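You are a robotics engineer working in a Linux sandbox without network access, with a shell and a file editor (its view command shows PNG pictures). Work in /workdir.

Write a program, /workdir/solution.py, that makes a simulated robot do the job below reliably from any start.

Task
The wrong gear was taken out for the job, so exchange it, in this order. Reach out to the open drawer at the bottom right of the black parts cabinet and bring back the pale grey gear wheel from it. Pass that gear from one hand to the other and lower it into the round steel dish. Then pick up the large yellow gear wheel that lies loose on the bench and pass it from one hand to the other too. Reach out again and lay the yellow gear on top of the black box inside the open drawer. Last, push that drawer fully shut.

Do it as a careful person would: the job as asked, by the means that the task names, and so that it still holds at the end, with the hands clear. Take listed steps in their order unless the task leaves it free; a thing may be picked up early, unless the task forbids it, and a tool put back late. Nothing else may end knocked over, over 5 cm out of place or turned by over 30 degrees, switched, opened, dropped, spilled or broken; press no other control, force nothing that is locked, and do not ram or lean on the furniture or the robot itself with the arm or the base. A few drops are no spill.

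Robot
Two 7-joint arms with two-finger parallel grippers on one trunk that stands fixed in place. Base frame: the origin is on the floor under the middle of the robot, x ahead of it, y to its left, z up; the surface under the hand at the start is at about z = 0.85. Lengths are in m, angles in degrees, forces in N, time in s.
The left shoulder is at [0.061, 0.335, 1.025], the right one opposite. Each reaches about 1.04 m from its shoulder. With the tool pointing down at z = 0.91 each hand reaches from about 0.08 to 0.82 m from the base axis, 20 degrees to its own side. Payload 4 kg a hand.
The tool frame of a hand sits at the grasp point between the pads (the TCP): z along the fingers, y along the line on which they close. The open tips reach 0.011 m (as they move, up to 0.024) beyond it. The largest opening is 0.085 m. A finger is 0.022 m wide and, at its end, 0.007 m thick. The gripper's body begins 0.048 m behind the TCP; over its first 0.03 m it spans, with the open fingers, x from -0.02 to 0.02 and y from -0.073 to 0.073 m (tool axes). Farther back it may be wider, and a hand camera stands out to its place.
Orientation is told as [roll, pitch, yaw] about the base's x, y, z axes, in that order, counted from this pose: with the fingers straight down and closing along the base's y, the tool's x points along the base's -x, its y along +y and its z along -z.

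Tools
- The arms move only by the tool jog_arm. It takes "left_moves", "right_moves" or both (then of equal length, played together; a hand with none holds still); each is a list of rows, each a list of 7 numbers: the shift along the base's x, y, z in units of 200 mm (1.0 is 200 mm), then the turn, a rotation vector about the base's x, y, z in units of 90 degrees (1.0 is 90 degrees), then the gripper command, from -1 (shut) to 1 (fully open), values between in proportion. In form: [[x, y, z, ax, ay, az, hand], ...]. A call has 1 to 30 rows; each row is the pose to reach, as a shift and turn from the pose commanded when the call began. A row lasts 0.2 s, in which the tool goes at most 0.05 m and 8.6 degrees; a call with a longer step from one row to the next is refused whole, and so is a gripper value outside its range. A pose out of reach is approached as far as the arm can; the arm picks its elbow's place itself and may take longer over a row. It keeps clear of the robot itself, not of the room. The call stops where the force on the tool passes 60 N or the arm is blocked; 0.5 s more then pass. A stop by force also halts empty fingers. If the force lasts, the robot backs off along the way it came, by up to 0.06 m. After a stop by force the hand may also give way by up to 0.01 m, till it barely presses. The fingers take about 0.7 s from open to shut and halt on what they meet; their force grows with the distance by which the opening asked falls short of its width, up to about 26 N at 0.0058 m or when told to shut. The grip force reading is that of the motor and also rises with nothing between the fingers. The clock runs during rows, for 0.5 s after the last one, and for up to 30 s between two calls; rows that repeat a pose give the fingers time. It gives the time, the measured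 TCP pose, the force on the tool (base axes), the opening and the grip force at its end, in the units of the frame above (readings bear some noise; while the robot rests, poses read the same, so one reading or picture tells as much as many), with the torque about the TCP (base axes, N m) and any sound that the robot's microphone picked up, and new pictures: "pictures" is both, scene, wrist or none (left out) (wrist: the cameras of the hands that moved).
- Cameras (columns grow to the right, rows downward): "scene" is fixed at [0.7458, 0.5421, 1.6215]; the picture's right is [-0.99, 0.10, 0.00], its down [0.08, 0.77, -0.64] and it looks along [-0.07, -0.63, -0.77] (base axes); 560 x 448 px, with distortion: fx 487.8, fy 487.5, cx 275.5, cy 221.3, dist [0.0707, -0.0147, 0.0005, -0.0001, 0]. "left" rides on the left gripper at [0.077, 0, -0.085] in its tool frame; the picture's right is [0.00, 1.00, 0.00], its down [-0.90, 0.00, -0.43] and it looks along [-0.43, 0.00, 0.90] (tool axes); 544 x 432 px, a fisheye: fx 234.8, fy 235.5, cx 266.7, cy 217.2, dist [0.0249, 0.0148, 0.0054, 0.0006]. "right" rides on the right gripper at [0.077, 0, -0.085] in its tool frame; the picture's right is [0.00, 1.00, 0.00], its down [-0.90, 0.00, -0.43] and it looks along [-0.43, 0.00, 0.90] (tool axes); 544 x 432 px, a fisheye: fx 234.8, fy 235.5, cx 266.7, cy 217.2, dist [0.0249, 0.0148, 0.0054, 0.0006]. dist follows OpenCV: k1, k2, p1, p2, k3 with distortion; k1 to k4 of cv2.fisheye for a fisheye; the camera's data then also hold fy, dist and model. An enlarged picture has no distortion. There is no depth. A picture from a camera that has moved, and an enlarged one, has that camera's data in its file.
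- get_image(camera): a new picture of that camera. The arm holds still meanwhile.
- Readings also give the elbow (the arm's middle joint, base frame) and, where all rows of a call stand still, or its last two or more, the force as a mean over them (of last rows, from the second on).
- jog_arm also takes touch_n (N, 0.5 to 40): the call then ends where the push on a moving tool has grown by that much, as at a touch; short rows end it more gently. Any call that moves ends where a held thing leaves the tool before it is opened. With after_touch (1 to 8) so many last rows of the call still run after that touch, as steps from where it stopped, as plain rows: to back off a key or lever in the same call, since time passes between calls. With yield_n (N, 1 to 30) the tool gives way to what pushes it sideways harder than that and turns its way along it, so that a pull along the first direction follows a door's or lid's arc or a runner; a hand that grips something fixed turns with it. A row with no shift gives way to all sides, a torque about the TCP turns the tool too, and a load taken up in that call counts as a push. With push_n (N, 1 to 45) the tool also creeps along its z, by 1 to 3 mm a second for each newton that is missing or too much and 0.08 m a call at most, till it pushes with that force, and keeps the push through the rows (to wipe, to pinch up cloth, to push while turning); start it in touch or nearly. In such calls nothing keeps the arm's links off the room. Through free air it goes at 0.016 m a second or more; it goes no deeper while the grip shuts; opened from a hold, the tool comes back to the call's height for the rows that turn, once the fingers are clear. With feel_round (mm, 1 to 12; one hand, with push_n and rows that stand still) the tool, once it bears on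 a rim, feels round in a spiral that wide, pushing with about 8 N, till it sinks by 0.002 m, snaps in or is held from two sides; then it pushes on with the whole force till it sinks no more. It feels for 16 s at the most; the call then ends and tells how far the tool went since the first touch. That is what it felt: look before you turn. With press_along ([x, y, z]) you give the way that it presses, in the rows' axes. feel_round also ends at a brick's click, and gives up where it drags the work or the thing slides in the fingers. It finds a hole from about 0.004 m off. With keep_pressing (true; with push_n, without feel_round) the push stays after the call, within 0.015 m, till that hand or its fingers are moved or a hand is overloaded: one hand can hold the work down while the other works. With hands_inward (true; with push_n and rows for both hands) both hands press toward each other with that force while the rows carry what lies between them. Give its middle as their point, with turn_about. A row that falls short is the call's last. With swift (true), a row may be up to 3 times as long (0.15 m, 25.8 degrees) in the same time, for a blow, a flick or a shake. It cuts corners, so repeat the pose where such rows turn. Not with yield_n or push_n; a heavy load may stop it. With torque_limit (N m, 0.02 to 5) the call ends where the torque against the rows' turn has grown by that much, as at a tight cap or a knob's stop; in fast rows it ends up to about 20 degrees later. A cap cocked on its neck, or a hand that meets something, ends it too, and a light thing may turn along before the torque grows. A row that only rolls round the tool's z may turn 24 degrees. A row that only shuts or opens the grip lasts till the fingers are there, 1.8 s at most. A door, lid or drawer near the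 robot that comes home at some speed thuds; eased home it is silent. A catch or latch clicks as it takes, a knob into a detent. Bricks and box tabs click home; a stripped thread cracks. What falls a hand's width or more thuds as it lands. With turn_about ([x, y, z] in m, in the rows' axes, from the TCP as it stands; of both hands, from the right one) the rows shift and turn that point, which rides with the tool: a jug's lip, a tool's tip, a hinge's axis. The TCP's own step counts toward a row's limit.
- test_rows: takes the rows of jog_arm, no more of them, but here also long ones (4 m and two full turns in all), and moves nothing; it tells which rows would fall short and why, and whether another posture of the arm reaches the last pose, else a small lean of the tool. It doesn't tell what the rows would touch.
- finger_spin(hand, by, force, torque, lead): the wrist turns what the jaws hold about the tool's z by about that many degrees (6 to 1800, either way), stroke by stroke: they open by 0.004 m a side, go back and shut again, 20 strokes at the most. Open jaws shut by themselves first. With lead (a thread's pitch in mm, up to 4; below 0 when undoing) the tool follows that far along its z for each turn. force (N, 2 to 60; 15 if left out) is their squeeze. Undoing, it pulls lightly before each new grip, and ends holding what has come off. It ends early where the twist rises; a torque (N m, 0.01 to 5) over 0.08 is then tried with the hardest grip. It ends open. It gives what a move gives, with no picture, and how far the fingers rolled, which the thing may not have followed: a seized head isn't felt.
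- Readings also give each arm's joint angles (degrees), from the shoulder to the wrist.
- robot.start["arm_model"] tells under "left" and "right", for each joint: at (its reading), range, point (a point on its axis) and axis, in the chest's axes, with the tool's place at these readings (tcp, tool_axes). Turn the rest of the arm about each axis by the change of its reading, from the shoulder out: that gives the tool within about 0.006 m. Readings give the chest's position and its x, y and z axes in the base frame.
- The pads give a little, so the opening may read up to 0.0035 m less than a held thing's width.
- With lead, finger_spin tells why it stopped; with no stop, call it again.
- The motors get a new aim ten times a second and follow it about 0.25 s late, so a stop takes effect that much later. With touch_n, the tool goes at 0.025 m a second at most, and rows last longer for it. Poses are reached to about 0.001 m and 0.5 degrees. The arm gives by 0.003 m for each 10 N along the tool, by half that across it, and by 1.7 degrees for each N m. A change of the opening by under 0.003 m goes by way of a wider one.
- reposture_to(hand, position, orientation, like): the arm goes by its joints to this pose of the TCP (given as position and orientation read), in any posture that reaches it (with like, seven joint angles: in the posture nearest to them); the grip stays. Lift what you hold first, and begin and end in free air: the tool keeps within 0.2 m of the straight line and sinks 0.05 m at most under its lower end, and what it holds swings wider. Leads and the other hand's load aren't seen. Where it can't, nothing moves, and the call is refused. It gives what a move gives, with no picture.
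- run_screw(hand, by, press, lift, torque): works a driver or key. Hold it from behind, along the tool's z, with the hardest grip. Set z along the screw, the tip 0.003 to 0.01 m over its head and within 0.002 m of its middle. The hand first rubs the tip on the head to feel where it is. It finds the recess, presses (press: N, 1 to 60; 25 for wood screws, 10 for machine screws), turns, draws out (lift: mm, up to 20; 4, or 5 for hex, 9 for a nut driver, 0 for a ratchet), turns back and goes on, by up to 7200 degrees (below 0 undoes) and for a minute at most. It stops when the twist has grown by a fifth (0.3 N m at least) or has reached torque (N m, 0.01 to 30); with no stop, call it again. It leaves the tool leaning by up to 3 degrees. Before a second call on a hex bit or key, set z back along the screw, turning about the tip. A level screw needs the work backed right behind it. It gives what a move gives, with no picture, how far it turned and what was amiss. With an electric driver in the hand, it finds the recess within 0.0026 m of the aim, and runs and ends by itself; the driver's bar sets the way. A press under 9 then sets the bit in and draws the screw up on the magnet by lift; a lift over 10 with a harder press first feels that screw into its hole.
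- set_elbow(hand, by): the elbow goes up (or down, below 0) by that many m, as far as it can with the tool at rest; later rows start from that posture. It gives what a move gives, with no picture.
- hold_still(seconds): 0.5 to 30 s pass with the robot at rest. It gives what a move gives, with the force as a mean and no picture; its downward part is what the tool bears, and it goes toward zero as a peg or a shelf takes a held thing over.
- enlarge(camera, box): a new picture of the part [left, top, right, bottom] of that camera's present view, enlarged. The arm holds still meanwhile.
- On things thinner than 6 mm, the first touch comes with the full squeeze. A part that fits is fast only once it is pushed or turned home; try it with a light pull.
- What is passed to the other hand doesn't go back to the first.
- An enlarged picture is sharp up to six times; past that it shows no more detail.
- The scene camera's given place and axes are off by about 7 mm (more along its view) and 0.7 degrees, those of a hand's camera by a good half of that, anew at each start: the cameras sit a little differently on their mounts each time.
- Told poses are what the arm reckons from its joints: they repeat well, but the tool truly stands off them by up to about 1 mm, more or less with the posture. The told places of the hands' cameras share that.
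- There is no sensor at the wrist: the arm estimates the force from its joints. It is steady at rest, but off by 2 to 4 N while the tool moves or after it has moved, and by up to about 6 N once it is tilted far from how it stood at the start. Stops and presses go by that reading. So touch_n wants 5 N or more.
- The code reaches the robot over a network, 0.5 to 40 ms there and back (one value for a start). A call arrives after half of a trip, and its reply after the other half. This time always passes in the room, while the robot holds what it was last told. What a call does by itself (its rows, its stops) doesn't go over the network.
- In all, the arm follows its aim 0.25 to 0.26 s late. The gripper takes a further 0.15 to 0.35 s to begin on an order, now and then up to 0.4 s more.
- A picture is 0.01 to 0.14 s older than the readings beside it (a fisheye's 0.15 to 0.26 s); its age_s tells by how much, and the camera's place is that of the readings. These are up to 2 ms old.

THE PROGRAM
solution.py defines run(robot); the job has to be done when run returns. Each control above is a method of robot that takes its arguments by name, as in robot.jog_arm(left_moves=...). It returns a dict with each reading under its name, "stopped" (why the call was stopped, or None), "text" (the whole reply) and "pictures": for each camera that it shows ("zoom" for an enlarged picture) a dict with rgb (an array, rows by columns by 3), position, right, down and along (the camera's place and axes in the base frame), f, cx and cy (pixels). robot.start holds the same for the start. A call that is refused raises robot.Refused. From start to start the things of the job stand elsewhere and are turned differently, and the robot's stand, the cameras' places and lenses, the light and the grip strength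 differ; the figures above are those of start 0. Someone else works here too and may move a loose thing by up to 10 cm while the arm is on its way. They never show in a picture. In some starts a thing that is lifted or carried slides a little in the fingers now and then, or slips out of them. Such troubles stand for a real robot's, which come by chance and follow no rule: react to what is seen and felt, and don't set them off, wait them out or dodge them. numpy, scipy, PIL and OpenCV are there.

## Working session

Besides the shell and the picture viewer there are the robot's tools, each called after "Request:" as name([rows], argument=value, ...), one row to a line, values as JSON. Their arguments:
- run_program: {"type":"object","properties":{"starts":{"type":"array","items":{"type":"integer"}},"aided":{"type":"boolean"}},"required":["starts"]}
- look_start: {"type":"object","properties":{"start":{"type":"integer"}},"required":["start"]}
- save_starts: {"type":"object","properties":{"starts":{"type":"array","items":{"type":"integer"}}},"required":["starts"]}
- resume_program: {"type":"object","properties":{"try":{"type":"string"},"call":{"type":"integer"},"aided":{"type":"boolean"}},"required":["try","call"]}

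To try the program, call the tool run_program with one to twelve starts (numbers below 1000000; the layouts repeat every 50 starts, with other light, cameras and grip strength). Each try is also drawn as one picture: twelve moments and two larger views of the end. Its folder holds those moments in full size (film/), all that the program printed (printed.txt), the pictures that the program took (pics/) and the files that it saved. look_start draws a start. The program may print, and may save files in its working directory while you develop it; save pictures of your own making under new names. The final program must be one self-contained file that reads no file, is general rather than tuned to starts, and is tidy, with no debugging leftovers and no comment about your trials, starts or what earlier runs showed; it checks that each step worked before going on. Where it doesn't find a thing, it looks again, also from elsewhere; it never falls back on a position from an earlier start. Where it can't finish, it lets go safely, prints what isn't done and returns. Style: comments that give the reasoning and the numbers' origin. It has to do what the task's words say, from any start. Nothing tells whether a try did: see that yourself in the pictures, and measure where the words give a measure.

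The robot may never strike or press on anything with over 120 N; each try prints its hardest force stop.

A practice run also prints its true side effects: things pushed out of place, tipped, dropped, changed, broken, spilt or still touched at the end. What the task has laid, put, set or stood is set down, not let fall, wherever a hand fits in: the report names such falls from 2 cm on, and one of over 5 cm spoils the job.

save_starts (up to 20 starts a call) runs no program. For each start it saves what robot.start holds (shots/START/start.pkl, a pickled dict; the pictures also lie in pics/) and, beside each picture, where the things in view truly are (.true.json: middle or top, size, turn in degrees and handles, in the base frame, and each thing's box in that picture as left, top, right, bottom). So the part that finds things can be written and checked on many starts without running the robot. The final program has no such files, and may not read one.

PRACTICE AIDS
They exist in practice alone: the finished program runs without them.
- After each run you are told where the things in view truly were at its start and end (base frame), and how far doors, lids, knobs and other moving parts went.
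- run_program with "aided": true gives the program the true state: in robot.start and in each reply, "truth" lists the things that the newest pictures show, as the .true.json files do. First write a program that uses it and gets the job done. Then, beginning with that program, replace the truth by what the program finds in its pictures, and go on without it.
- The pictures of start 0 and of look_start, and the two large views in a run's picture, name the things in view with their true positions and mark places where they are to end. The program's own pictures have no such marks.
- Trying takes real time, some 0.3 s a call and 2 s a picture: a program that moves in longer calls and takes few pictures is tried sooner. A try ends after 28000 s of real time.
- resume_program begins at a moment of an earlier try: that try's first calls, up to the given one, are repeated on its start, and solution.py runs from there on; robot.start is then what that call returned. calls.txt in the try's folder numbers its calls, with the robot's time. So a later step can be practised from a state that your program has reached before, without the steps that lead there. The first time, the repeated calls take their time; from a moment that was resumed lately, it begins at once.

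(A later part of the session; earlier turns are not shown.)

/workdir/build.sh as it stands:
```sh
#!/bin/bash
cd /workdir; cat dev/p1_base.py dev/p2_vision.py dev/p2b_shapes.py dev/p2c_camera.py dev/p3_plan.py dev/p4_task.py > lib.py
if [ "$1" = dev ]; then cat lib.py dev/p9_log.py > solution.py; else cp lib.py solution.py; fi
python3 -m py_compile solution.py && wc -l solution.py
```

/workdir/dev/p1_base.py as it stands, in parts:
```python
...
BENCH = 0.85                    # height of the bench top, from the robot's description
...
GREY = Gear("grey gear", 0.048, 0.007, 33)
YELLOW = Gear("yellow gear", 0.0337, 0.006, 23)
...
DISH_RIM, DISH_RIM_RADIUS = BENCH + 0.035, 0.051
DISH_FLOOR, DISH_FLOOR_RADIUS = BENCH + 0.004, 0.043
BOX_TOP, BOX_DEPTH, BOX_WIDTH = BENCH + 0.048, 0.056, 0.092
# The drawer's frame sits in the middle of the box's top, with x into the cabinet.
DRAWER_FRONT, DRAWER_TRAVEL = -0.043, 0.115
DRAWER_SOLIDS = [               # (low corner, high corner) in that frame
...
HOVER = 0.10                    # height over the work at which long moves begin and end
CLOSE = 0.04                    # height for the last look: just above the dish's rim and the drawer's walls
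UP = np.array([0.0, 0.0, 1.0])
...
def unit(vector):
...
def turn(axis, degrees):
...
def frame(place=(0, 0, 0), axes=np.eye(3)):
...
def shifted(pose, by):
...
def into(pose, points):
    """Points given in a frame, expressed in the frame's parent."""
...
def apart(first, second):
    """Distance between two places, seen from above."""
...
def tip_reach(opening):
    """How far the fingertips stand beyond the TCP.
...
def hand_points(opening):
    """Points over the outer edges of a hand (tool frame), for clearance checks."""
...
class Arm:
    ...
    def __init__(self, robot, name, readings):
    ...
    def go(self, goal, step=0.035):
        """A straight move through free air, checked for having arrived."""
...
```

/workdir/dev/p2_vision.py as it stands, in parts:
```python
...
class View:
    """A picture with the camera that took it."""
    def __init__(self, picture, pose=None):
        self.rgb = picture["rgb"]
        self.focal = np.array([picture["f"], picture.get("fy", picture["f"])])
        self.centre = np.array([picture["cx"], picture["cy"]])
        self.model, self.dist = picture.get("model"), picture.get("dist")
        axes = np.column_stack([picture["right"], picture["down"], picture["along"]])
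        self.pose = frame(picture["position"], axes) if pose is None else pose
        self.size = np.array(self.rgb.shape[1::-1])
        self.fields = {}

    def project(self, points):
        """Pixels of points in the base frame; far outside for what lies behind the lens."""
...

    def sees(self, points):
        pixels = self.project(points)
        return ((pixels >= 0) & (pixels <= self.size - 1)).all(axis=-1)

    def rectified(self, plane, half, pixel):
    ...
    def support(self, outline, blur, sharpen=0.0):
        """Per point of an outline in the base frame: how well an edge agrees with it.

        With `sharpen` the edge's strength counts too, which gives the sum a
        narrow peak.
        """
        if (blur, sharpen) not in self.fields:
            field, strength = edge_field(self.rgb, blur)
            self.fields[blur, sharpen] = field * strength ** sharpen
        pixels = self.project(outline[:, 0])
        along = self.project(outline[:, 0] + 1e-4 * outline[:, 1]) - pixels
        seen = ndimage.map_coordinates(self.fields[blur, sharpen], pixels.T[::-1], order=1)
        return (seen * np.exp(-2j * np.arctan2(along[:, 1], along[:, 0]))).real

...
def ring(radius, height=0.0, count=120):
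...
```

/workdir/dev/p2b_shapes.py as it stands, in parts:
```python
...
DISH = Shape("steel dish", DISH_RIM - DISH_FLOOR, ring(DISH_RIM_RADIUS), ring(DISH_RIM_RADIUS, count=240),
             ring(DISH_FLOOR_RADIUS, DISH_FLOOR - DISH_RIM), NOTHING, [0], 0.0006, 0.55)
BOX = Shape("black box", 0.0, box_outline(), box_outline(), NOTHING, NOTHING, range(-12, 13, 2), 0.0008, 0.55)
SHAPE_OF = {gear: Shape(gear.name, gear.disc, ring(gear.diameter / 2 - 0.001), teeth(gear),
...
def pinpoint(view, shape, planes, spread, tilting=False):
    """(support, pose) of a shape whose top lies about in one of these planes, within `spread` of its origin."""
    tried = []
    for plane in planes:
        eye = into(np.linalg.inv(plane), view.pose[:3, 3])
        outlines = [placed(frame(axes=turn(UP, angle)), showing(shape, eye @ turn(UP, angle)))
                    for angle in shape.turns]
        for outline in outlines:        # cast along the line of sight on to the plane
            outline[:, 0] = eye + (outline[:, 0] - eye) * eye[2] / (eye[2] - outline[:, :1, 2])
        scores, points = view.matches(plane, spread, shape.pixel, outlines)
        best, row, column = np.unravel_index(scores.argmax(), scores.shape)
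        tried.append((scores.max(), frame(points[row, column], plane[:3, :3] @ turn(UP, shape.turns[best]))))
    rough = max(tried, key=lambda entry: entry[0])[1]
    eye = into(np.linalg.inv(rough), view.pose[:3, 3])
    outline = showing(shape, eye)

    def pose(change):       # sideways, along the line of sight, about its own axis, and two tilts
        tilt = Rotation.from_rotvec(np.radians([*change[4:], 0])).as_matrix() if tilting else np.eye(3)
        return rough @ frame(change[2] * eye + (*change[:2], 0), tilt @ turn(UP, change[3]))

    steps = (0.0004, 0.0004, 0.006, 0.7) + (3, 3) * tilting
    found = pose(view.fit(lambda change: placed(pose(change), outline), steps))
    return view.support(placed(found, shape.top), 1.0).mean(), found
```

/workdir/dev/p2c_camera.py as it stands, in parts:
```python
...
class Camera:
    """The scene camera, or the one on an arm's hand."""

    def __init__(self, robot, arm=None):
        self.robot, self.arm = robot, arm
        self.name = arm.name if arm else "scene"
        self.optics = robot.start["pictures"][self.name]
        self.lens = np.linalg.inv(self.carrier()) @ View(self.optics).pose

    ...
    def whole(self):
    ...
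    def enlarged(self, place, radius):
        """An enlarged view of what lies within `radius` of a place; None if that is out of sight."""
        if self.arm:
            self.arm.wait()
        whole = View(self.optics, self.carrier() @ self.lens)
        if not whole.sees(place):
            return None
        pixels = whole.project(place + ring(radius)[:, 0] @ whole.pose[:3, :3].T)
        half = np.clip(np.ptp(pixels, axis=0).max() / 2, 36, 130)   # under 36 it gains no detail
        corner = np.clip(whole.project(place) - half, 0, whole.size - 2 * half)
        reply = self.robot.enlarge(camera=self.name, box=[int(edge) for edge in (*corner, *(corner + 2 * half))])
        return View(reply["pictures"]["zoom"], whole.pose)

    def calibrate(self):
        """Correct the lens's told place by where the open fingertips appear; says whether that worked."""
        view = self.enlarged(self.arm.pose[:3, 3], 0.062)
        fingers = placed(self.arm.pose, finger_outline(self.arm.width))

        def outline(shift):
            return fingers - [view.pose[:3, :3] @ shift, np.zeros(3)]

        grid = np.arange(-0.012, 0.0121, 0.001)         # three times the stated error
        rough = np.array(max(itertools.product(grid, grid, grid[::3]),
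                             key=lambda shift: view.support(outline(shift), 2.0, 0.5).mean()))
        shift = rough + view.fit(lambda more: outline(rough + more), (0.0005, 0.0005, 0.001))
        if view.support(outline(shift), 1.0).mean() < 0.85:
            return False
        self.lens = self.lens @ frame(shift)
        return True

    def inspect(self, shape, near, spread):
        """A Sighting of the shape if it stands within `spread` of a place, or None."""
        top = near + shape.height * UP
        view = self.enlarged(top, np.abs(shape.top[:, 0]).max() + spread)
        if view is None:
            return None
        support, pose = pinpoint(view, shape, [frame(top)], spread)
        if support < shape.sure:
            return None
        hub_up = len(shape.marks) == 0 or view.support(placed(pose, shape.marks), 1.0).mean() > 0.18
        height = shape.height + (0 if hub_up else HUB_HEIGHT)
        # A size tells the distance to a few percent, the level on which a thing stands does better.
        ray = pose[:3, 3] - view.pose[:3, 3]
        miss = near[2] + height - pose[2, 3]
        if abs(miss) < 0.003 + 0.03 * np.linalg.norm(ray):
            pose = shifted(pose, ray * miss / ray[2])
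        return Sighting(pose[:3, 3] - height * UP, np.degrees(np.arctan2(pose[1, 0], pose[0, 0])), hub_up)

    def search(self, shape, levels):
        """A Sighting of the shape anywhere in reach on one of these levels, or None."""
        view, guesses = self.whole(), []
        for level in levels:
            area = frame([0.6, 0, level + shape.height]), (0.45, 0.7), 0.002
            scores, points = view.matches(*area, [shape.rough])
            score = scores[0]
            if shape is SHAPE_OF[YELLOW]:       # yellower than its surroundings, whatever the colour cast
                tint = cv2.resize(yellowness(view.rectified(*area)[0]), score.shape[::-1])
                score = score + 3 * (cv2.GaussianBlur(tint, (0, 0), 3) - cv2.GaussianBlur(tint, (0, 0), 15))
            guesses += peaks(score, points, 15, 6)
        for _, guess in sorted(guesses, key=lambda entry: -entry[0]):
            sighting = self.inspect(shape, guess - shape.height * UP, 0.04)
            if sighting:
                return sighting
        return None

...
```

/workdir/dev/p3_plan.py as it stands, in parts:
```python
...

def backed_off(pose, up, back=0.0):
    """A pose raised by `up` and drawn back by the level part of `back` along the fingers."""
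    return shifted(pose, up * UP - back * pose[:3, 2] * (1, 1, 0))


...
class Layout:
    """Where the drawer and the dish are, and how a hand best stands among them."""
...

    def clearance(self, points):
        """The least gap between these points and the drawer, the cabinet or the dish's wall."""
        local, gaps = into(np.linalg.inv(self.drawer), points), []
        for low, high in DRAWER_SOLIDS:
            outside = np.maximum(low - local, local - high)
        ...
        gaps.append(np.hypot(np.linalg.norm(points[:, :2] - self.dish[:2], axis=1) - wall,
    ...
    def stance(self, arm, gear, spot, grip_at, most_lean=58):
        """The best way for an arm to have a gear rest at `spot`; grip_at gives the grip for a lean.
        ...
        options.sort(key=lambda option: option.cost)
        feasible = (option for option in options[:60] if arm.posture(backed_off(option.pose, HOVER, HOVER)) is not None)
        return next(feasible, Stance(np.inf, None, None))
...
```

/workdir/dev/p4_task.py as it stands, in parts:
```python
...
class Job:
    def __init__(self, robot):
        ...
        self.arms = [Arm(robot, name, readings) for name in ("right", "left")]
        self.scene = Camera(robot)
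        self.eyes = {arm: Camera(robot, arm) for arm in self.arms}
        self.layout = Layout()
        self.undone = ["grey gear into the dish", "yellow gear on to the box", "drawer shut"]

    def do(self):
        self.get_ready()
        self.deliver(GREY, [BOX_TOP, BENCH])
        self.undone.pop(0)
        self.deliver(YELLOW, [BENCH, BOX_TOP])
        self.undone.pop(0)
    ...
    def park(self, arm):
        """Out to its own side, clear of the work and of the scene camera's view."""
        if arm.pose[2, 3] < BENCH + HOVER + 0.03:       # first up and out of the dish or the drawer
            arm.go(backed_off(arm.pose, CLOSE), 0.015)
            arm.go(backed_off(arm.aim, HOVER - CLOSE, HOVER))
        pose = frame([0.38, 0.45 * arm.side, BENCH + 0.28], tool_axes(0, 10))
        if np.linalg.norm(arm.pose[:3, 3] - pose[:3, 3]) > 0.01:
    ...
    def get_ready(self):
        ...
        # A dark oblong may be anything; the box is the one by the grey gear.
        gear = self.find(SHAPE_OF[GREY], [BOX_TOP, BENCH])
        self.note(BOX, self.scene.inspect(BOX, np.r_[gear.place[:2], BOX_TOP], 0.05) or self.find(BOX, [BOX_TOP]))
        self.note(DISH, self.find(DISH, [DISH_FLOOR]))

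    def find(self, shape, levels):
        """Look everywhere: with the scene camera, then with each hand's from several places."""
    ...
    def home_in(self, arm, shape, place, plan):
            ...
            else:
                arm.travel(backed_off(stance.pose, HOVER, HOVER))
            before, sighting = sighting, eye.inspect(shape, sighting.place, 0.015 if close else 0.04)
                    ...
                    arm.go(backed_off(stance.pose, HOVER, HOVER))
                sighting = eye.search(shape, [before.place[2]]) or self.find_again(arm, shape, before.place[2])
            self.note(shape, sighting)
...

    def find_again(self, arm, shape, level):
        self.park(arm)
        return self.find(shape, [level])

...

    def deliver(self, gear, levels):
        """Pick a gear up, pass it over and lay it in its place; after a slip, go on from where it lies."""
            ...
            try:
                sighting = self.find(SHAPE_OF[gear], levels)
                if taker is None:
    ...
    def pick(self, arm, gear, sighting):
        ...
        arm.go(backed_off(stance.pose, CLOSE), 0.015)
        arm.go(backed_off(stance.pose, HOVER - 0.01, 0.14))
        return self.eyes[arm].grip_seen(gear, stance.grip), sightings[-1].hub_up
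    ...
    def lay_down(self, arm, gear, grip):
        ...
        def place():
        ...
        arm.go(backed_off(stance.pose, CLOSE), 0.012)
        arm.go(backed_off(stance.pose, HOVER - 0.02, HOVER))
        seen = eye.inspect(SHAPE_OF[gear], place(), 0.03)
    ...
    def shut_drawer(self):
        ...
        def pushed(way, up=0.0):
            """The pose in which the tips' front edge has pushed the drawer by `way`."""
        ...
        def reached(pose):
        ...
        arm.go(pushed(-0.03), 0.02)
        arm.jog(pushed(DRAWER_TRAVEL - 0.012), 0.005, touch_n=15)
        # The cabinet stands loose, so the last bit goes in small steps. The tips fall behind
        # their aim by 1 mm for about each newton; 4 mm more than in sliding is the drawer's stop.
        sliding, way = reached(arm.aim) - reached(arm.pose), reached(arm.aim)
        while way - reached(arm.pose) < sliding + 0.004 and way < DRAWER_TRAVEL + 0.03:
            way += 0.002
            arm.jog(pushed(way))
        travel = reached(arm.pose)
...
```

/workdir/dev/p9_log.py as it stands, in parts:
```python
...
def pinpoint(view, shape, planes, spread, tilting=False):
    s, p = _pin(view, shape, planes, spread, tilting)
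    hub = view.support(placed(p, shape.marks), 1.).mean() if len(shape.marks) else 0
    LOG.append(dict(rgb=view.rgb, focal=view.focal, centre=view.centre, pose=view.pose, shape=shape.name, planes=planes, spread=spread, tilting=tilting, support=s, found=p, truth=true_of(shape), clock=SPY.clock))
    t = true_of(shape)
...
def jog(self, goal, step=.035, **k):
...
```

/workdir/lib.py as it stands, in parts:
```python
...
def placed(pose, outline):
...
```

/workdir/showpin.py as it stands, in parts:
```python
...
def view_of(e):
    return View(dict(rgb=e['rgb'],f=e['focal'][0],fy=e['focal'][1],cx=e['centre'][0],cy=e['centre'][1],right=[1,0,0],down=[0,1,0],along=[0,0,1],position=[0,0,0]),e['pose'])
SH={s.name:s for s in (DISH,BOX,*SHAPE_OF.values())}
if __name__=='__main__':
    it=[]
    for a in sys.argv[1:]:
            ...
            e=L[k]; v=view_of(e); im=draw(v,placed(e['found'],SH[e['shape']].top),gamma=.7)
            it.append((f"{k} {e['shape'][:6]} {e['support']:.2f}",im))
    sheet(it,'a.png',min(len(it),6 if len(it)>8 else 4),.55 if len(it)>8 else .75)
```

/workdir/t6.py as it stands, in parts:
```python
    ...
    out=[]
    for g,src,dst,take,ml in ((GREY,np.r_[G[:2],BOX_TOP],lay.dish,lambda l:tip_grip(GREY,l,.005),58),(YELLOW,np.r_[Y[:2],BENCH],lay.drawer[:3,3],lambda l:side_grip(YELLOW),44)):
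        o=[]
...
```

View /workdir/a.png

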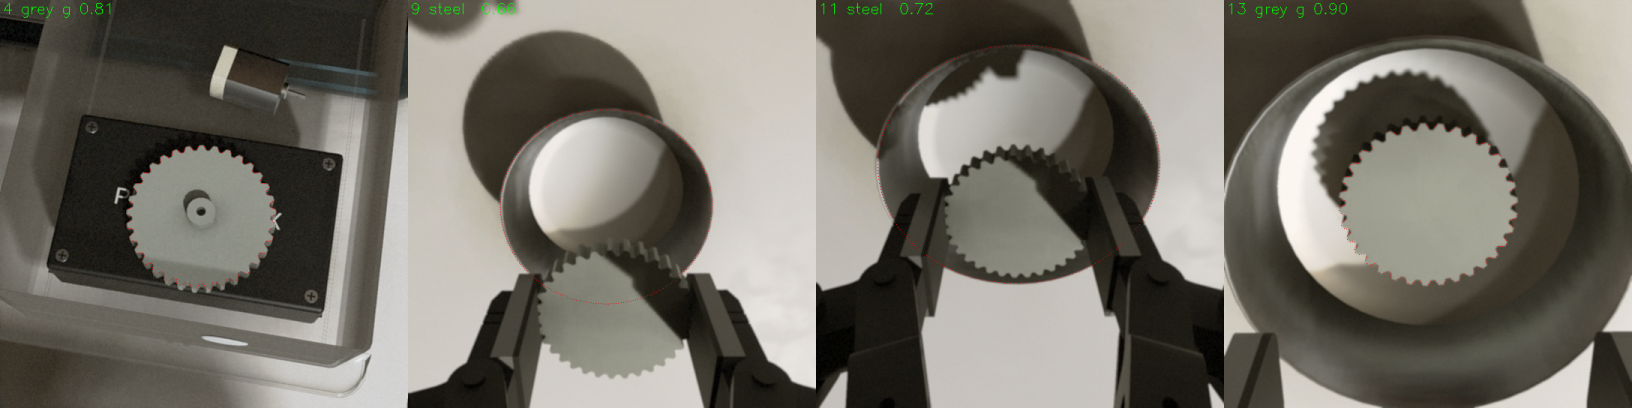

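```bash
cd /workdir && cat > ed.py <<'E'
def sub(f,a,b,n=1):
    s=open('/workdir/dev/'+f).read(); assert s.count(a)>=1,(f,a); assert n==0 or s.count(a)==n,(f,a,s.count(a)); open('/workdir/dev/'+f,'w').write(s.replace(a,b))
E
python3 - <<'E'
from ed import sub
sub('p2b_shapes.py','''        outlines = [placed(frame(axes=turn(UP, angle)), showing''','''        if unit(eye)[2] < 0.3:          # seen nearly edge on
            continue
        outlines = [placed(frame(axes=turn(UP, angle)), showing''')
sub('p2b_shapes.py','''    rough = max(tried, key''','''    if not tried:
        return 0.0, None
    rough = max(tried, key''')
sub('p2b_shapes.py','0.0006, 0.55','0.0006, 0.5'); sub('p2b_shapes.py','0.0008, 0.55','0.0008, 0.5')
sub('p2c_camera.py','''            pose = shifted(pose, ray * miss / ray[2])
''','''            pose = shifted(pose, ray * miss / ray[2])
        elif shape is DISH or shape is BOX:     # a shadow, or something else of that form
            return None
''')
sub('p3_plan.py','''def backed_off(pose, up, back=0.0):
    """A pose raised by `up` and drawn back by the level part of `back` along the fingers."""
    return shifted(pose, up * UP - back * pose[:3, 2] * (1, 1, 0))
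''','''def raised(pose, height):
    return shifted(pose, height * UP)


def hovering(pose):
    """Above a working pose and 7 cm back, from where the camera sees the work past the fingers."""
    return shifted(pose, HOVER * UP - 0.07 * np.cross(UP, pose[:3, 1]))
''')
sub('p3_plan.py','backed_off(option.pose, HOVER, HOVER)','hovering(option.pose)'); sub('p3_plan.py','backed_off','raised',0)
sub('p4_task.py','''        if arm.pose[2, 3] < BENCH + HOVER + 0.03:       # first up and out of the dish or the drawer
            arm.go(backed_off(arm.pose, CLOSE), 0.015)
            arm.go(backed_off(arm.aim, HOVER - CLOSE, HOVER))
''','''        if arm.pose[2, 3] < BENCH + HOVER:      # first up and out of the dish or the drawer
            arm.jog(raised(arm.pose, CLOSE), 0.015)
            arm.jog(raised(hovering(arm.aim), -CLOSE))
''')
sub('p4_task.py','backed_off(stance.pose, HOVER, HOVER)','hovering(stance.pose)',0)
sub('p4_task.py','backed_off(arm.aim, HOVER - CLOSE, HOVER)','raised(hovering(arm.aim), -CLOSE)')
sub('p4_task.py','backed_off(stance.pose, HOVER - 0.01, 0.14)','hovering(stance.pose)')
sub('p4_task.py','backed_off(stance.pose, HOVER - 0.02, HOVER)','hovering(stance.pose)')
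sub('p4_task.py','backed_off','raised',0)
sub('p9_log.py',"""    hub = view.support""","""    if p is None: return s, p
    hub = view.support""")
E
./build.sh dev
cat > tr.sh <<'E'
#!/bin/bash
# compact trace
grep -v "search\|  jog.*touch_n.: 12} True\|fingers.*(0\.0[4-9]" runs/$1/trace.txt | sed 's/np\.//g; s/float64//; s/ gear//' | cut -c1-${2:-130}
E
chmod +x tr.sh
```

```text
1092 solution.py
```

Request:
run_program(starts=[1,17], aided=true)

```text
start 1: the program ran to its end; ended at 289 s after 181 calls; force stops 0; side effects: none; picture: runs/011_start1/film.png
truly, at the start (base frame, m): large gear wheel middle [0.773, -0.031, 0.903], turned -90.0 degrees; parts dish middle [0.266, 0.305, 0.867], turned -15.0 degrees; large gear wheel middle [0.502, -0.075, 0.855], turned 123.0 degrees; project box middle [0.777, -0.029, 0.886], turned -90.0 degrees; bottom-row far-right drawer middle [0.803, -0.029, 0.889], slid to 0.115 (shut 0.0, open 0.118); sweep button middle [0.487, 0.508, 0.883], slid to -0.0 (shut 0.0, open 0.003); battery pack middle [0.541, 0.512, 0.896], turned -90.0 degrees; servo tester switch middle [0.487, 0.544, 0.882], turned to -12.0 degrees (shut -12.0, open 12.0); servo horn middle [0.549, 0.578, 0.921], turned to -0.0 degrees (shut -92.0, open 92.0); servo tester middle [0.515, 0.55, 0.884], turned -90.0 degrees; servo angle dial middle [0.491, 0.588, 0.889], turned to -0.0 degrees (shut -90.0, open 90.0)
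truly, at the end (base frame, m): large gear wheel middle [0.267, 0.305, 0.859], turned 0.0 degrees; parts dish middle [0.266, 0.305, 0.867], turned -15.0 degrees; large gear wheel middle [0.897, -0.03, 0.903], turned -147.0 degrees; project box middle [0.892, -0.03, 0.886], turned -90.0 degrees; bottom-row far-right drawer middle [0.92, -0.029, 0.889], slid to 0.0 (shut 0.0, open 0.118)
truly, parts that move: bottom-row far-right drawer slides from 0 (shut) to 118 (open) mm: 115 at the start, -0 to 115 on the way, 0 at the end; sweep button slides from 0 (shut) to 3 (open) mm: -0 at the start, -0 to -0 on the way, -0 at the end; servo tester switch turns from -12 (shut) to 12 (open) degrees: -12 at the start, -12 to -12 on the way, -12 at the end; servo horn turns from -92 (shut) to 92 (open) degrees: -0 at the start, -0 to -0 on the way, -0 at the end; servo angle dial turns from -90 (shut) to 90 (open) degrees: -0 at the start, -0 to -0 on the way, -0 at the end; fifth-lowest-row far-right drawer slides from 0 (shut) to 118 (open) mm: 4 at the start, 4 to 4 on the way, 4 at the end; fourth-lowest-row far-right drawer slides from 0 (shut) to 118 (open) mm: 0 at the start, 0 to 0 on the way, 0 at the end; motors drawer slides from 0 (shut) to 118 (open) mm: 0 at the start, 0 to 0 on the way, 0 at the end
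The gears are exchanged and the drawer is shut.

start 17: the program ran to its end; ended at 278 s after 176 calls; force stops 0; side effects: none; picture: runs/011_start17/film.png
truly, at the start (base frame, m): large gear wheel middle [0.923, -0.081, 0.903], turned -90.0 degrees; parts dish middle [0.689, 0.1, 0.867], turned -163.0 degrees; large gear wheel middle [0.781, -0.214, 0.855], turned -58.0 degrees; project box middle [0.927, -0.079, 0.886], turned -90.0 degrees; bottom-row far-right drawer middle [0.953, -0.079, 0.889], slid to 0.115 (shut 0.0, open 0.118); sweep button middle [0.637, 0.458, 0.883], slid to -0.0 (shut 0.0, open 0.003)
truly, at the end (base frame, m): large gear wheel middle [0.691, 0.099, 0.859], turned -169.0 degrees; parts dish middle [0.689, 0.1, 0.867], turned -163.0 degrees; large gear wheel middle [1.049, -0.08, 0.903], turned -124.0 degrees; project box middle [1.045, -0.08, 0.886], turned -89.0 degrees; bottom-row far-right drawer middle [1.073, -0.079, 0.889], slid to 0.0 (shut 0.0, open 0.118); sweep button middle [0.637, 0.458, 0.883], slid to -0.0 (shut 0.0, open 0.003); servo tester switch middle [0.637, 0.494, 0.882], turned to -12.0 degrees (shut -12.0, open 12.0); servo angle dial middle [0.641, 0.538, 0.889], turned to -0.0 degrees (shut -90.0, open 90.0); servo horn middle [0.699, 0.528, 0.921], turned to -0.0 degrees (shut -92.0, open 92.0); battery pack middle [0.691, 0.462, 0.896], turned -90.0 degrees; servo tester middle [0.665, 0.5, 0.884], turned -90.0 degrees; practice board middle [0.67, 0.64, 0.858], turned -86.0 degrees
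truly, parts that move: bottom-row far-right drawer slides from 0 (shut) to 118 (open) mm: 115 at the start, -0 to 116.1 on the way, 0 at the end; sweep button slides from 0 (shut) to 3 (open) mm: -0 at the start, -0 to -0 on the way, -0 at the end; servo tester switch turns from -12 (shut) to 12 (open) degrees: -12 at the start, -12 to -12 on the way, -12 at the end; servo angle dial turns from -90 (shut) to 90 (open) degrees: -0 at the start, -0 to -0 on the way, -0 at the end; servo horn turns from -92 (shut) to 92 (open) degrees: -0 at the start, -0 to -0 on the way, -0 at the end; fourth-lowest-row far-right drawer slides from 0 (shut) to 118 (open) mm: 0 at the start, 0 to 0 on the way, 0 at the end; fifth-lowest-row far-right drawer slides from 0 (shut) to 118 (open) mm: 4 at the start, 4 to 4 on the way, 4 at the end; third-lowest-row far-right drawer slides from 0 (shut) to 118 (open) mm: 0 at the start, 0 to 0 on the way, 0 at the end
The gears are exchanged and the drawer is shut.
```

```bash
cd /workdir; ./tr.sh 011_start17 | sed -n '/find yellow/,$p'; ./tr.sh 011_start1 | sed -n '/shut_drawer/,$p' | tail -22
```

```text
 140.8 #82 find yellow 
 140.8 #84   pin14 yellow 0.83 hub 0.87 z 0.8536 ([0.781, -0.214, 0.855], 0)
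 140.8 #84  inspect scene ([0.7857, -0.2121, 0.8476], True_) err [4.7, 1.9]
 140.8 #84 pick left yellow 
 153.8 #91   pin15 yellow 0.86 hub 0.93 z 0.8571 ([0.781, -0.214, 0.855], 0)
 153.8 #91  inspect left ([0.7831, -0.2151, 0.8476], True_) err [2.1, -1.1]
 156.3 #94   pin16 yellow 0.92 hub 0.95 z 0.8572 ([0.781, -0.214, 0.855], 0)
 156.3 #94  inspect left ([0.7822, -0.2145, 0.8476], True_) err [1.2, -0.5]
 156.3 #94  stance left cost 30 lean 44 head -25
 160.8 #97   jog left {'touch_n': 8} True miss [0.0, -0.3, 6.5] [-2.1, 0.3, 6.6]
 162.8 #99  fingers left (0,) 0.0333 lag [-0.2, -0.2, 0.1] [0.7744, -0.2111, 0.875]
 166.5 #103   pin17 yellow 0.81 hub 0.94 z 0.9534 ([0.718, -0.185, 0.952], 0)
 166.5 #103  grip left moved [-0.0, -0.2, 0.0] [0.1, 1.0] w 0.0333 err [0.7, -0.0, -1.4]
 166.5 #103 hand_over left yellow 
 182.7 #111   pin18 yellow 0.82 hub 0.86 z 0.9596 ([0.581, 0.007, 0.959], 62)
 182.7 #111  grip left moved [0.1, 0.2, -0.5] [-0.2, -0.1] w 0.0333 err [-1.3, -1.5, -0.7]
 188.8 #114  fingers right (0,) 0.0333 lag [0.0, -0.0, 0.3] [0.5803, -0.0046, 0.9688]
 197.6 #119 lay_down right yellow 
 198.6 #121   pin19 yellow 0.72 hub 0.71 z 0.9593 ([0.581, 0.007, 0.959], 62)
 198.6 #121  grip right moved [0.9, 0.1, 0.5] [-0.9, 0.7] w 0.0333 err [-1.1, -0.5, -1.0]
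 207.6 #125   pin20 black box 0.58 hub 0.00 z 0.8951 ([0.926, -0.079, 0.886], 0)
 207.6 #125  inspect right ([0.9261, -0.0783, 0.898], (0.3)) err [0.1, 0.7]
 208.8 #127   pin21 yellow 0.56 hub 0.81 z 1.0142 ([0.868, -0.081, 1.013], 43)
 208.8 #127  grip right moved [0.0, -0.0, -0.1] [-0.1, -0.0] w 0.0333 err [-0.9, 0.4, -1.1]
 212.8 #130   pin22 black box 0.34 hub 0.00 z 0.8954 ([0.926, -0.079, 0.886], 0)
 212.8 #130  inspect right None err None
 216.5 #135   pin23 black box 0.67 hub 0.00 z 0.8949 ([0.926, -0.079, 0.886], 0)
 216.5 #135  inspect right ([0.926, -0.0781, 0.898], (0.3)) err [0.0, 0.9]
 217.7 #137   pin24 yellow 0.53 hub 0.82 z 1.0137 ([0.863, -0.079, 1.013], 43)
 217.7 #137  grip right moved [0.0, -0.0, 0.0] [-0.0, -0.0] w 0.0333 err [-0.2, 1.0, -1.5]
 217.7 #137  stance right cost 66 lean 46 head 0
 224.7 #140   jog right {'touch_n': 8} True miss [1.0, -0.1, 7.0] [-1.5, -0.6, 5.5]
 230.1 #146   pin25 yellow 0.93 hub 0.85 z 0.9059 ([0.931, -0.079, 0.903], 0)
 230.1 #146  inspect right ([0.9314, -0.078, 0.898], True_) err [0.4, 1.0]
 238.7 #150 shut_drawer
 240.0 #151   jog right {} True miss [0.3, -0.4, 0.0] [-1.5, -0.1, -0.4]
 240.0 #151  fingers right (0,) 0.0 lag [0.3, -0.4, 0.0] [0.3803, -0.4504, 1.13]
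 250.8 #156   jog right {} True miss [0.1, 0.1, 0.7] [-0.2, -0.1, 1.7]
 257.2 #158   jog right {'touch_n': 15} True miss [0.0, -0.0, -0.6] [-0.4, -1.2, 0.6]
 257.9 #159   jog right {} True miss [0.1, 0.3, -0.0] [-0.3, -1.6, -0.1]
 258.7 #160   jog right {} True miss [0.0, 0.0, -0.0] [-0.5, -0.2, -0.2]
 259.4 #161   jog right {} True miss [0.0, 0.4, -0.6] [-1.6, -0.5, -1.0]
 260.1 #162   jog right {} True miss [-0.3, -0.2, 0.5] [-1.6, -1.7, -0.6]
 260.8 #163   jog right {} True miss [-0.1, -0.3, 0.5] [-2.2, -0.3, 0.2]
 261.6 #164   jog right {} True miss [-0.4, 0.1, 0.6] [-0.8, -0.2, 0.2]
 262.3 #165   jog right {} True miss [-0.4, 0.2, 0.1] [-1.4, -1.7, 0.5]
 263.0 #166   jog right {} True miss [-2.2, 0.3, 0.1] [-7.1, -3.5, 0.7]
 263.7 #167   jog right {} True miss [-3.3, 0.1, 0.4] [-10.1, -1.6, 1.0]
 264.5 #168   jog right {} True miss [-3.3, 0.4, 1.1] [-13.7, -1.7, 2.1]
 265.2 #169   jog right {} True miss [-3.5, -0.2, 1.2] [-12.3, -2.9, 1.2]
 265.9 #170   jog right {} True miss [-5.1, -0.2, 1.3] [-17.0, -5.6, 1.0]
 267.2 #171   jog right {} True miss [0.1, -0.7, 0.5] [-1.4, -0.3, 0.7]
 268.9 #172   jog right {} True miss [0.4, -0.8, -0.8] [-0.4, 0.1, -0.2]
 251.2 #157 shut_drawer
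 252.5 #158   jog right {} True miss [0.1, 0.0, 0.0] [-0.2, 0.5, -0.7]
 252.5 #158  fingers right (0,) 0.0 lag [0.1, 0.0, 0.0] [0.3801, -0.45, 1.13]
 263.9 #163   jog right {} True miss [-0.5, 0.1, -0.3] [-1.1, -0.8, -1.3]
 270.3 #165   jog right {'touch_n': 15} True miss [0.1, 0.4, -0.4] [-1.0, -0.7, -1.3]
 271.0 #166   jog right {} True miss [-0.3, 0.2, -0.3] [-1.3, -0.3, -1.5]
 271.7 #167   jog right {} True miss [-0.3, -0.6, -0.3] [-1.4, -0.4, -1.5]
 272.4 #168   jog right {} True miss [0.1, -0.1, -0.4] [-1.0, 0.3, -1.8]
 273.1 #169   jog right {} True miss [-0.1, -0.3, -0.2] [-1.5, 0.5, -0.9]
 273.8 #170   jog right {} True miss [0.1, 0.2, -0.6] [-1.1, 0.1, -2.0]
 274.6 #171   jog right {} True miss [0.1, 0.2, 0.7] [-2.0, -0.1, -1.8]
 275.3 #172   jog right {} True miss [-0.3, 0.0, 0.5] [-1.8, 0.7, -1.6]
 276.0 #173   jog right {} True miss [-2.2, -0.1, 0.5] [-5.7, -0.5, -0.6]
 276.7 #174   jog right {} True miss [-3.8, -0.0, 0.6] [-10.4, -2.4, -0.2]
 277.4 #175   jog right {} True miss [-4.3, -0.0, 0.9] [-12.0, -2.7, 1.1]
 278.5 #176   jog right {} True miss [0.1, -0.3, 0.7] [-1.3, -0.3, -1.3]
 280.0 #177   jog right {} True miss [-0.3, -0.2, -0.0] [-0.2, -0.4, -1.0]
```

View /workdir/runs/011_start17/film.png

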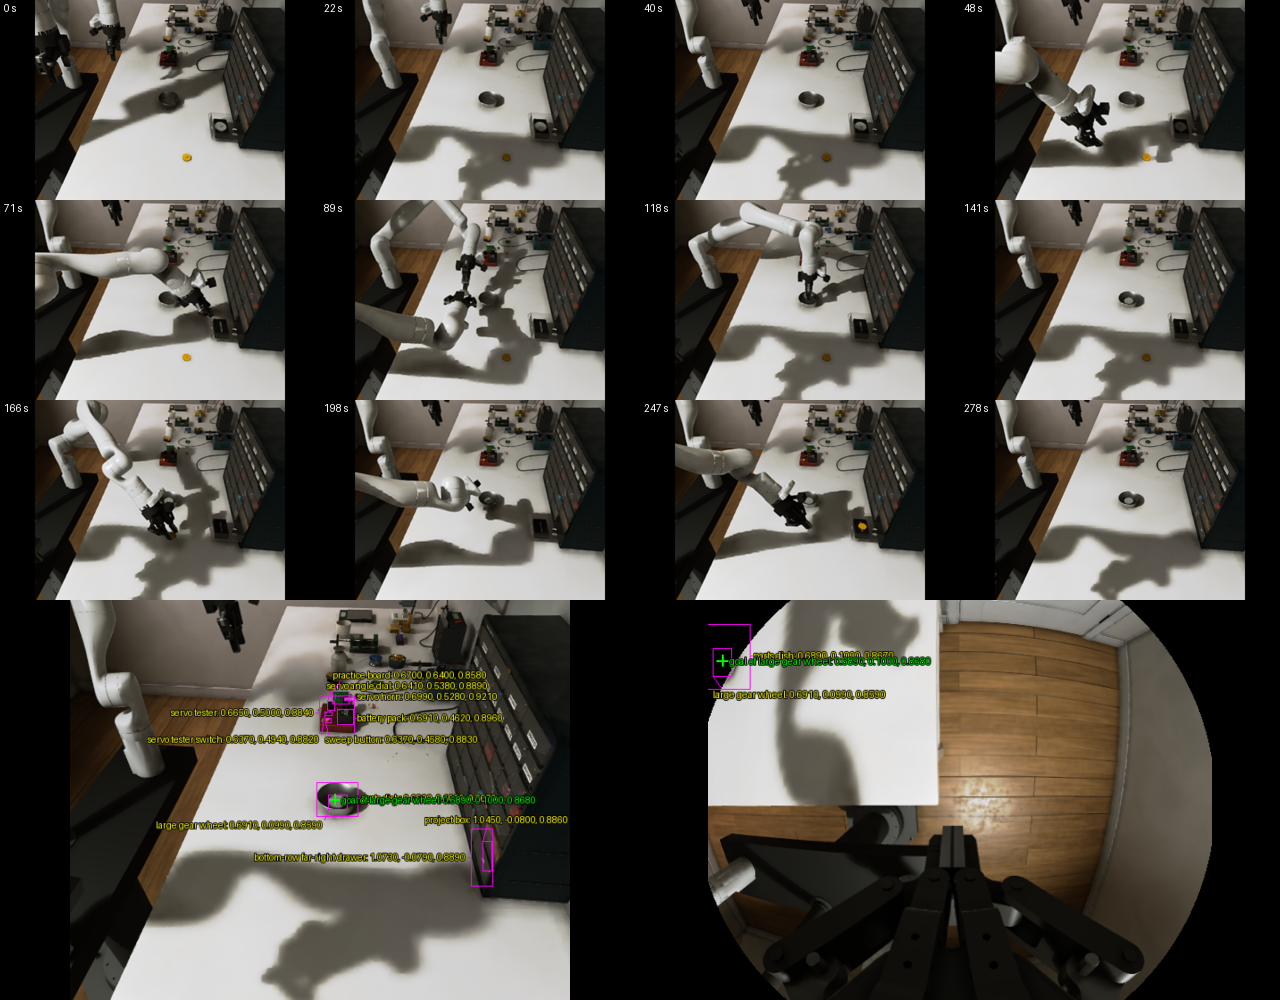

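```bash
cd /workdir && python3 - <<'E'
from ed import sub
sub('p2_vision.py','''        self.fields = {}
''','''        self.free = np.ones(self.rgb.shape[:2], np.uint8)     # 0 where the camera's own hand is in the way
        self.fields = {}
''')
sub('p2_vision.py','''    def sees(self, points):
        pixels = self.project(points)
        return ((pixels >= 0) & (pixels <= self.size - 1)).all(axis=-1)
''','''    def hide(self, points):
        """Leave out the part of the picture that a solid with these corners covers."""
        cv2.fillConvexPoly(self.free, cv2.convexHull(self.project(points).astype(np.int32)), 0)

    def sees(self, points):
        return ndimage.map_coordinates(self.free, self.project(points).T[::-1], order=0).T > 0
''')
sub('p2_vision.py','''        if not whole.sees''','''x''',0) if False else None
sub('p2_vision.py','self.fields[blur, sharpen] = field * strength ** sharpen','self.fields[blur, sharpen] = field * strength ** sharpen * self.free')
sub('p2b_shapes.py','''    return view.support(placed(found, shape.top), 1.0).mean(), found''','''    top = placed(found, shape.top)      # what is hidden doesn't count against it, up to a half
    return view.support(top, 1.0).sum() / max(view.sees(top[:, 0]).sum(), len(top) / 2), found''')
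sub('p2c_camera.py','''    def __init__(self, robot, arm=None):
        self.robot, self.arm = robot, arm
''','''    def __init__(self, robot, layout, arm=None):
        self.robot, self.layout, self.arm = robot, layout, arm
''')
sub('p2c_camera.py','if not whole.sees(place):','if not whole.sees([place])[0]:')
sub('p2c_camera.py','''    def calibrate(self):''','''    def past_the_hand(self, view):
        """Hide the fingers, and the gear between them, in a view."""
        if self.arm:
            tool, tip = self.arm.pose, tip_reach(self.arm.width)
            points = hand_points(self.arm.width)
            for side, (near, far) in itertools.product((1, -1), ((0.0, 0.039), (0.03, 0.085))):
                part = (points[:, 1] * side > 0) & (near <= tip - points[:, 2]) & (tip - points[:, 2] <= far)
                view.hide(into(tool, points[part]))
            if self.arm.holding:
                disc = ring(self.arm.holding.diameter / 2 + 0.002)[:, 0] @ view.pose[:3, :3].T
                view.hide(into(tool, (0, 0, tip - 0.008)) + disc)
        return view

    def calibrate(self):''')
sub('p2c_camera.py','support, pose = pinpoint(view, shape, [frame(top)], spread)','support, pose = pinpoint(self.past_the_hand(view), shape, [frame(top)], spread)')
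sub('p2c_camera.py','''        miss = near[2] + height - pose[2, 3]
''','''        miss = min((level + height - pose[2, 3] for level in self.layout.levels(shape, pose[:3, 3])), key=abs)
''')
sub('p2c_camera.py','''    def search(self, shape, levels):
        """A Sighting of the shape anywhere in reach on one of these levels, or None."""
        view, guesses = self.whole(), []
        for level in levels:''','''    def search(self, shape):
        """A Sighting of the shape anywhere in reach, or None."""
        view, guesses = self.past_the_hand(self.whole()), []
        for level in self.layout.levels(shape):''')
sub('p3_plan.py','''    def clearance(self, points):''','''    def levels(self, shape, place=None):
        """The heights at which a thing's foot can be."""
        if shape is DISH or shape is BOX:
            return [DISH_FLOOR if shape is DISH else BOX_TOP]
        in_dish = place is not None and self.dish is not None and apart(place, self.dish) < DISH_RIM_RADIUS
        return [DISH_FLOOR if in_dish else BENCH, BOX_TOP]

    def clearance(self, points):''')
f='p4_task.py'
sub(f,'''        self.scene = Camera(robot)
        self.eyes = {arm: Camera(robot, arm) for arm in self.arms}
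        self.layout = Layout()
''','''        self.layout = Layout()
        self.scene = Camera(robot, self.layout)
        self.eyes = {arm: Camera(robot, self.layout, arm) for arm in self.arms}
''')
sub(f,'(GREY, [BOX_TOP, BENCH])','(GREY)'); sub(f,'(YELLOW, [BENCH, BOX_TOP])','(YELLOW)'); sub(f,'SHAPE_OF[GREY], [BOX_TOP, BENCH])','SHAPE_OF[GREY])')
sub(f,'BOX, [BOX_TOP])','BOX)'); sub(f,'DISH, [DISH_FLOOR])','DISH)'); sub(f,'shape, levels)','shape)',0); sub(f,'gear, levels)','gear)'); sub(f,'SHAPE_OF[gear], levels)','SHAPE_OF[gear])')
sub(f,'eye.search(shape, [before.place[2]]) or self.find_again(arm, shape, before.place[2])','eye.search(shape) or self.find_again(arm, shape)')
sub(f,'find_again(self, arm, shape, level)','find_again(self, arm, shape)'); sub(f,'self.find(shape, [level])','self.find(shape)')
sub(f,'''        arm.jog(pushed(DRAWER_TRAVEL - 0.012), 0.005, touch_n=15)
        # The cabinet stands loose, so the last bit goes in small steps. The tips fall behind
        # their aim by 1 mm for about each newton; 4 mm more than in sliding is the drawer's stop.
        sliding, way = reached(arm.aim) - reached(arm.pose), reached(arm.aim)
        while way - reached(arm.pose) < sliding + 0.004 and way < DRAWER_TRAVEL + 0.03:
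            way += 0.002
''','''        arm.jog(pushed(DRAWER_TRAVEL - 0.005), 0.005, touch_n=10)
        # The cabinet stands loose and slides from about 10 N on, so the last bit goes in
        # small steps. The tips fall behind their aim by 1 mm for each 3 N; the drawer runs
        # with under 2 N, so 2 mm behind is its stop.
        way = reached(arm.aim)
        while way - reached(arm.pose) < 0.002 and way < DRAWER_TRAVEL + 0.02:
            way += 0.001
''')
sub('p1_base.py','DRAWER_FRONT, DRAWER_TRAVEL = -0.043, 0.115','DRAWER_FRONT, DRAWER_TRAVEL = -0.041, 0.115')
sub('p9_log.py','LOG.append(dict(rgb=view.rgb,','LOG.append(dict(free=np.packbits(view.free), rgb=view.rgb,')
E
python3 - <<'E'
s=open('/workdir/showpin.py').read()
s=s.replace("    return View(dict(","    v=View(dict(").replace(",e['pose'])\n",",e['pose'])\n    if 'free' in e: v.free=np.unpackbits(e['free'])[:v.free.size].reshape(v.free.shape)\n    return v\n")
s=s.replace("            it.append","            im[v.free==0,2]=120\n            it.append")
open('/workdir/showpin.py','w').write(s)
E
./build.sh dev
```

```text
1118 solution.py
```

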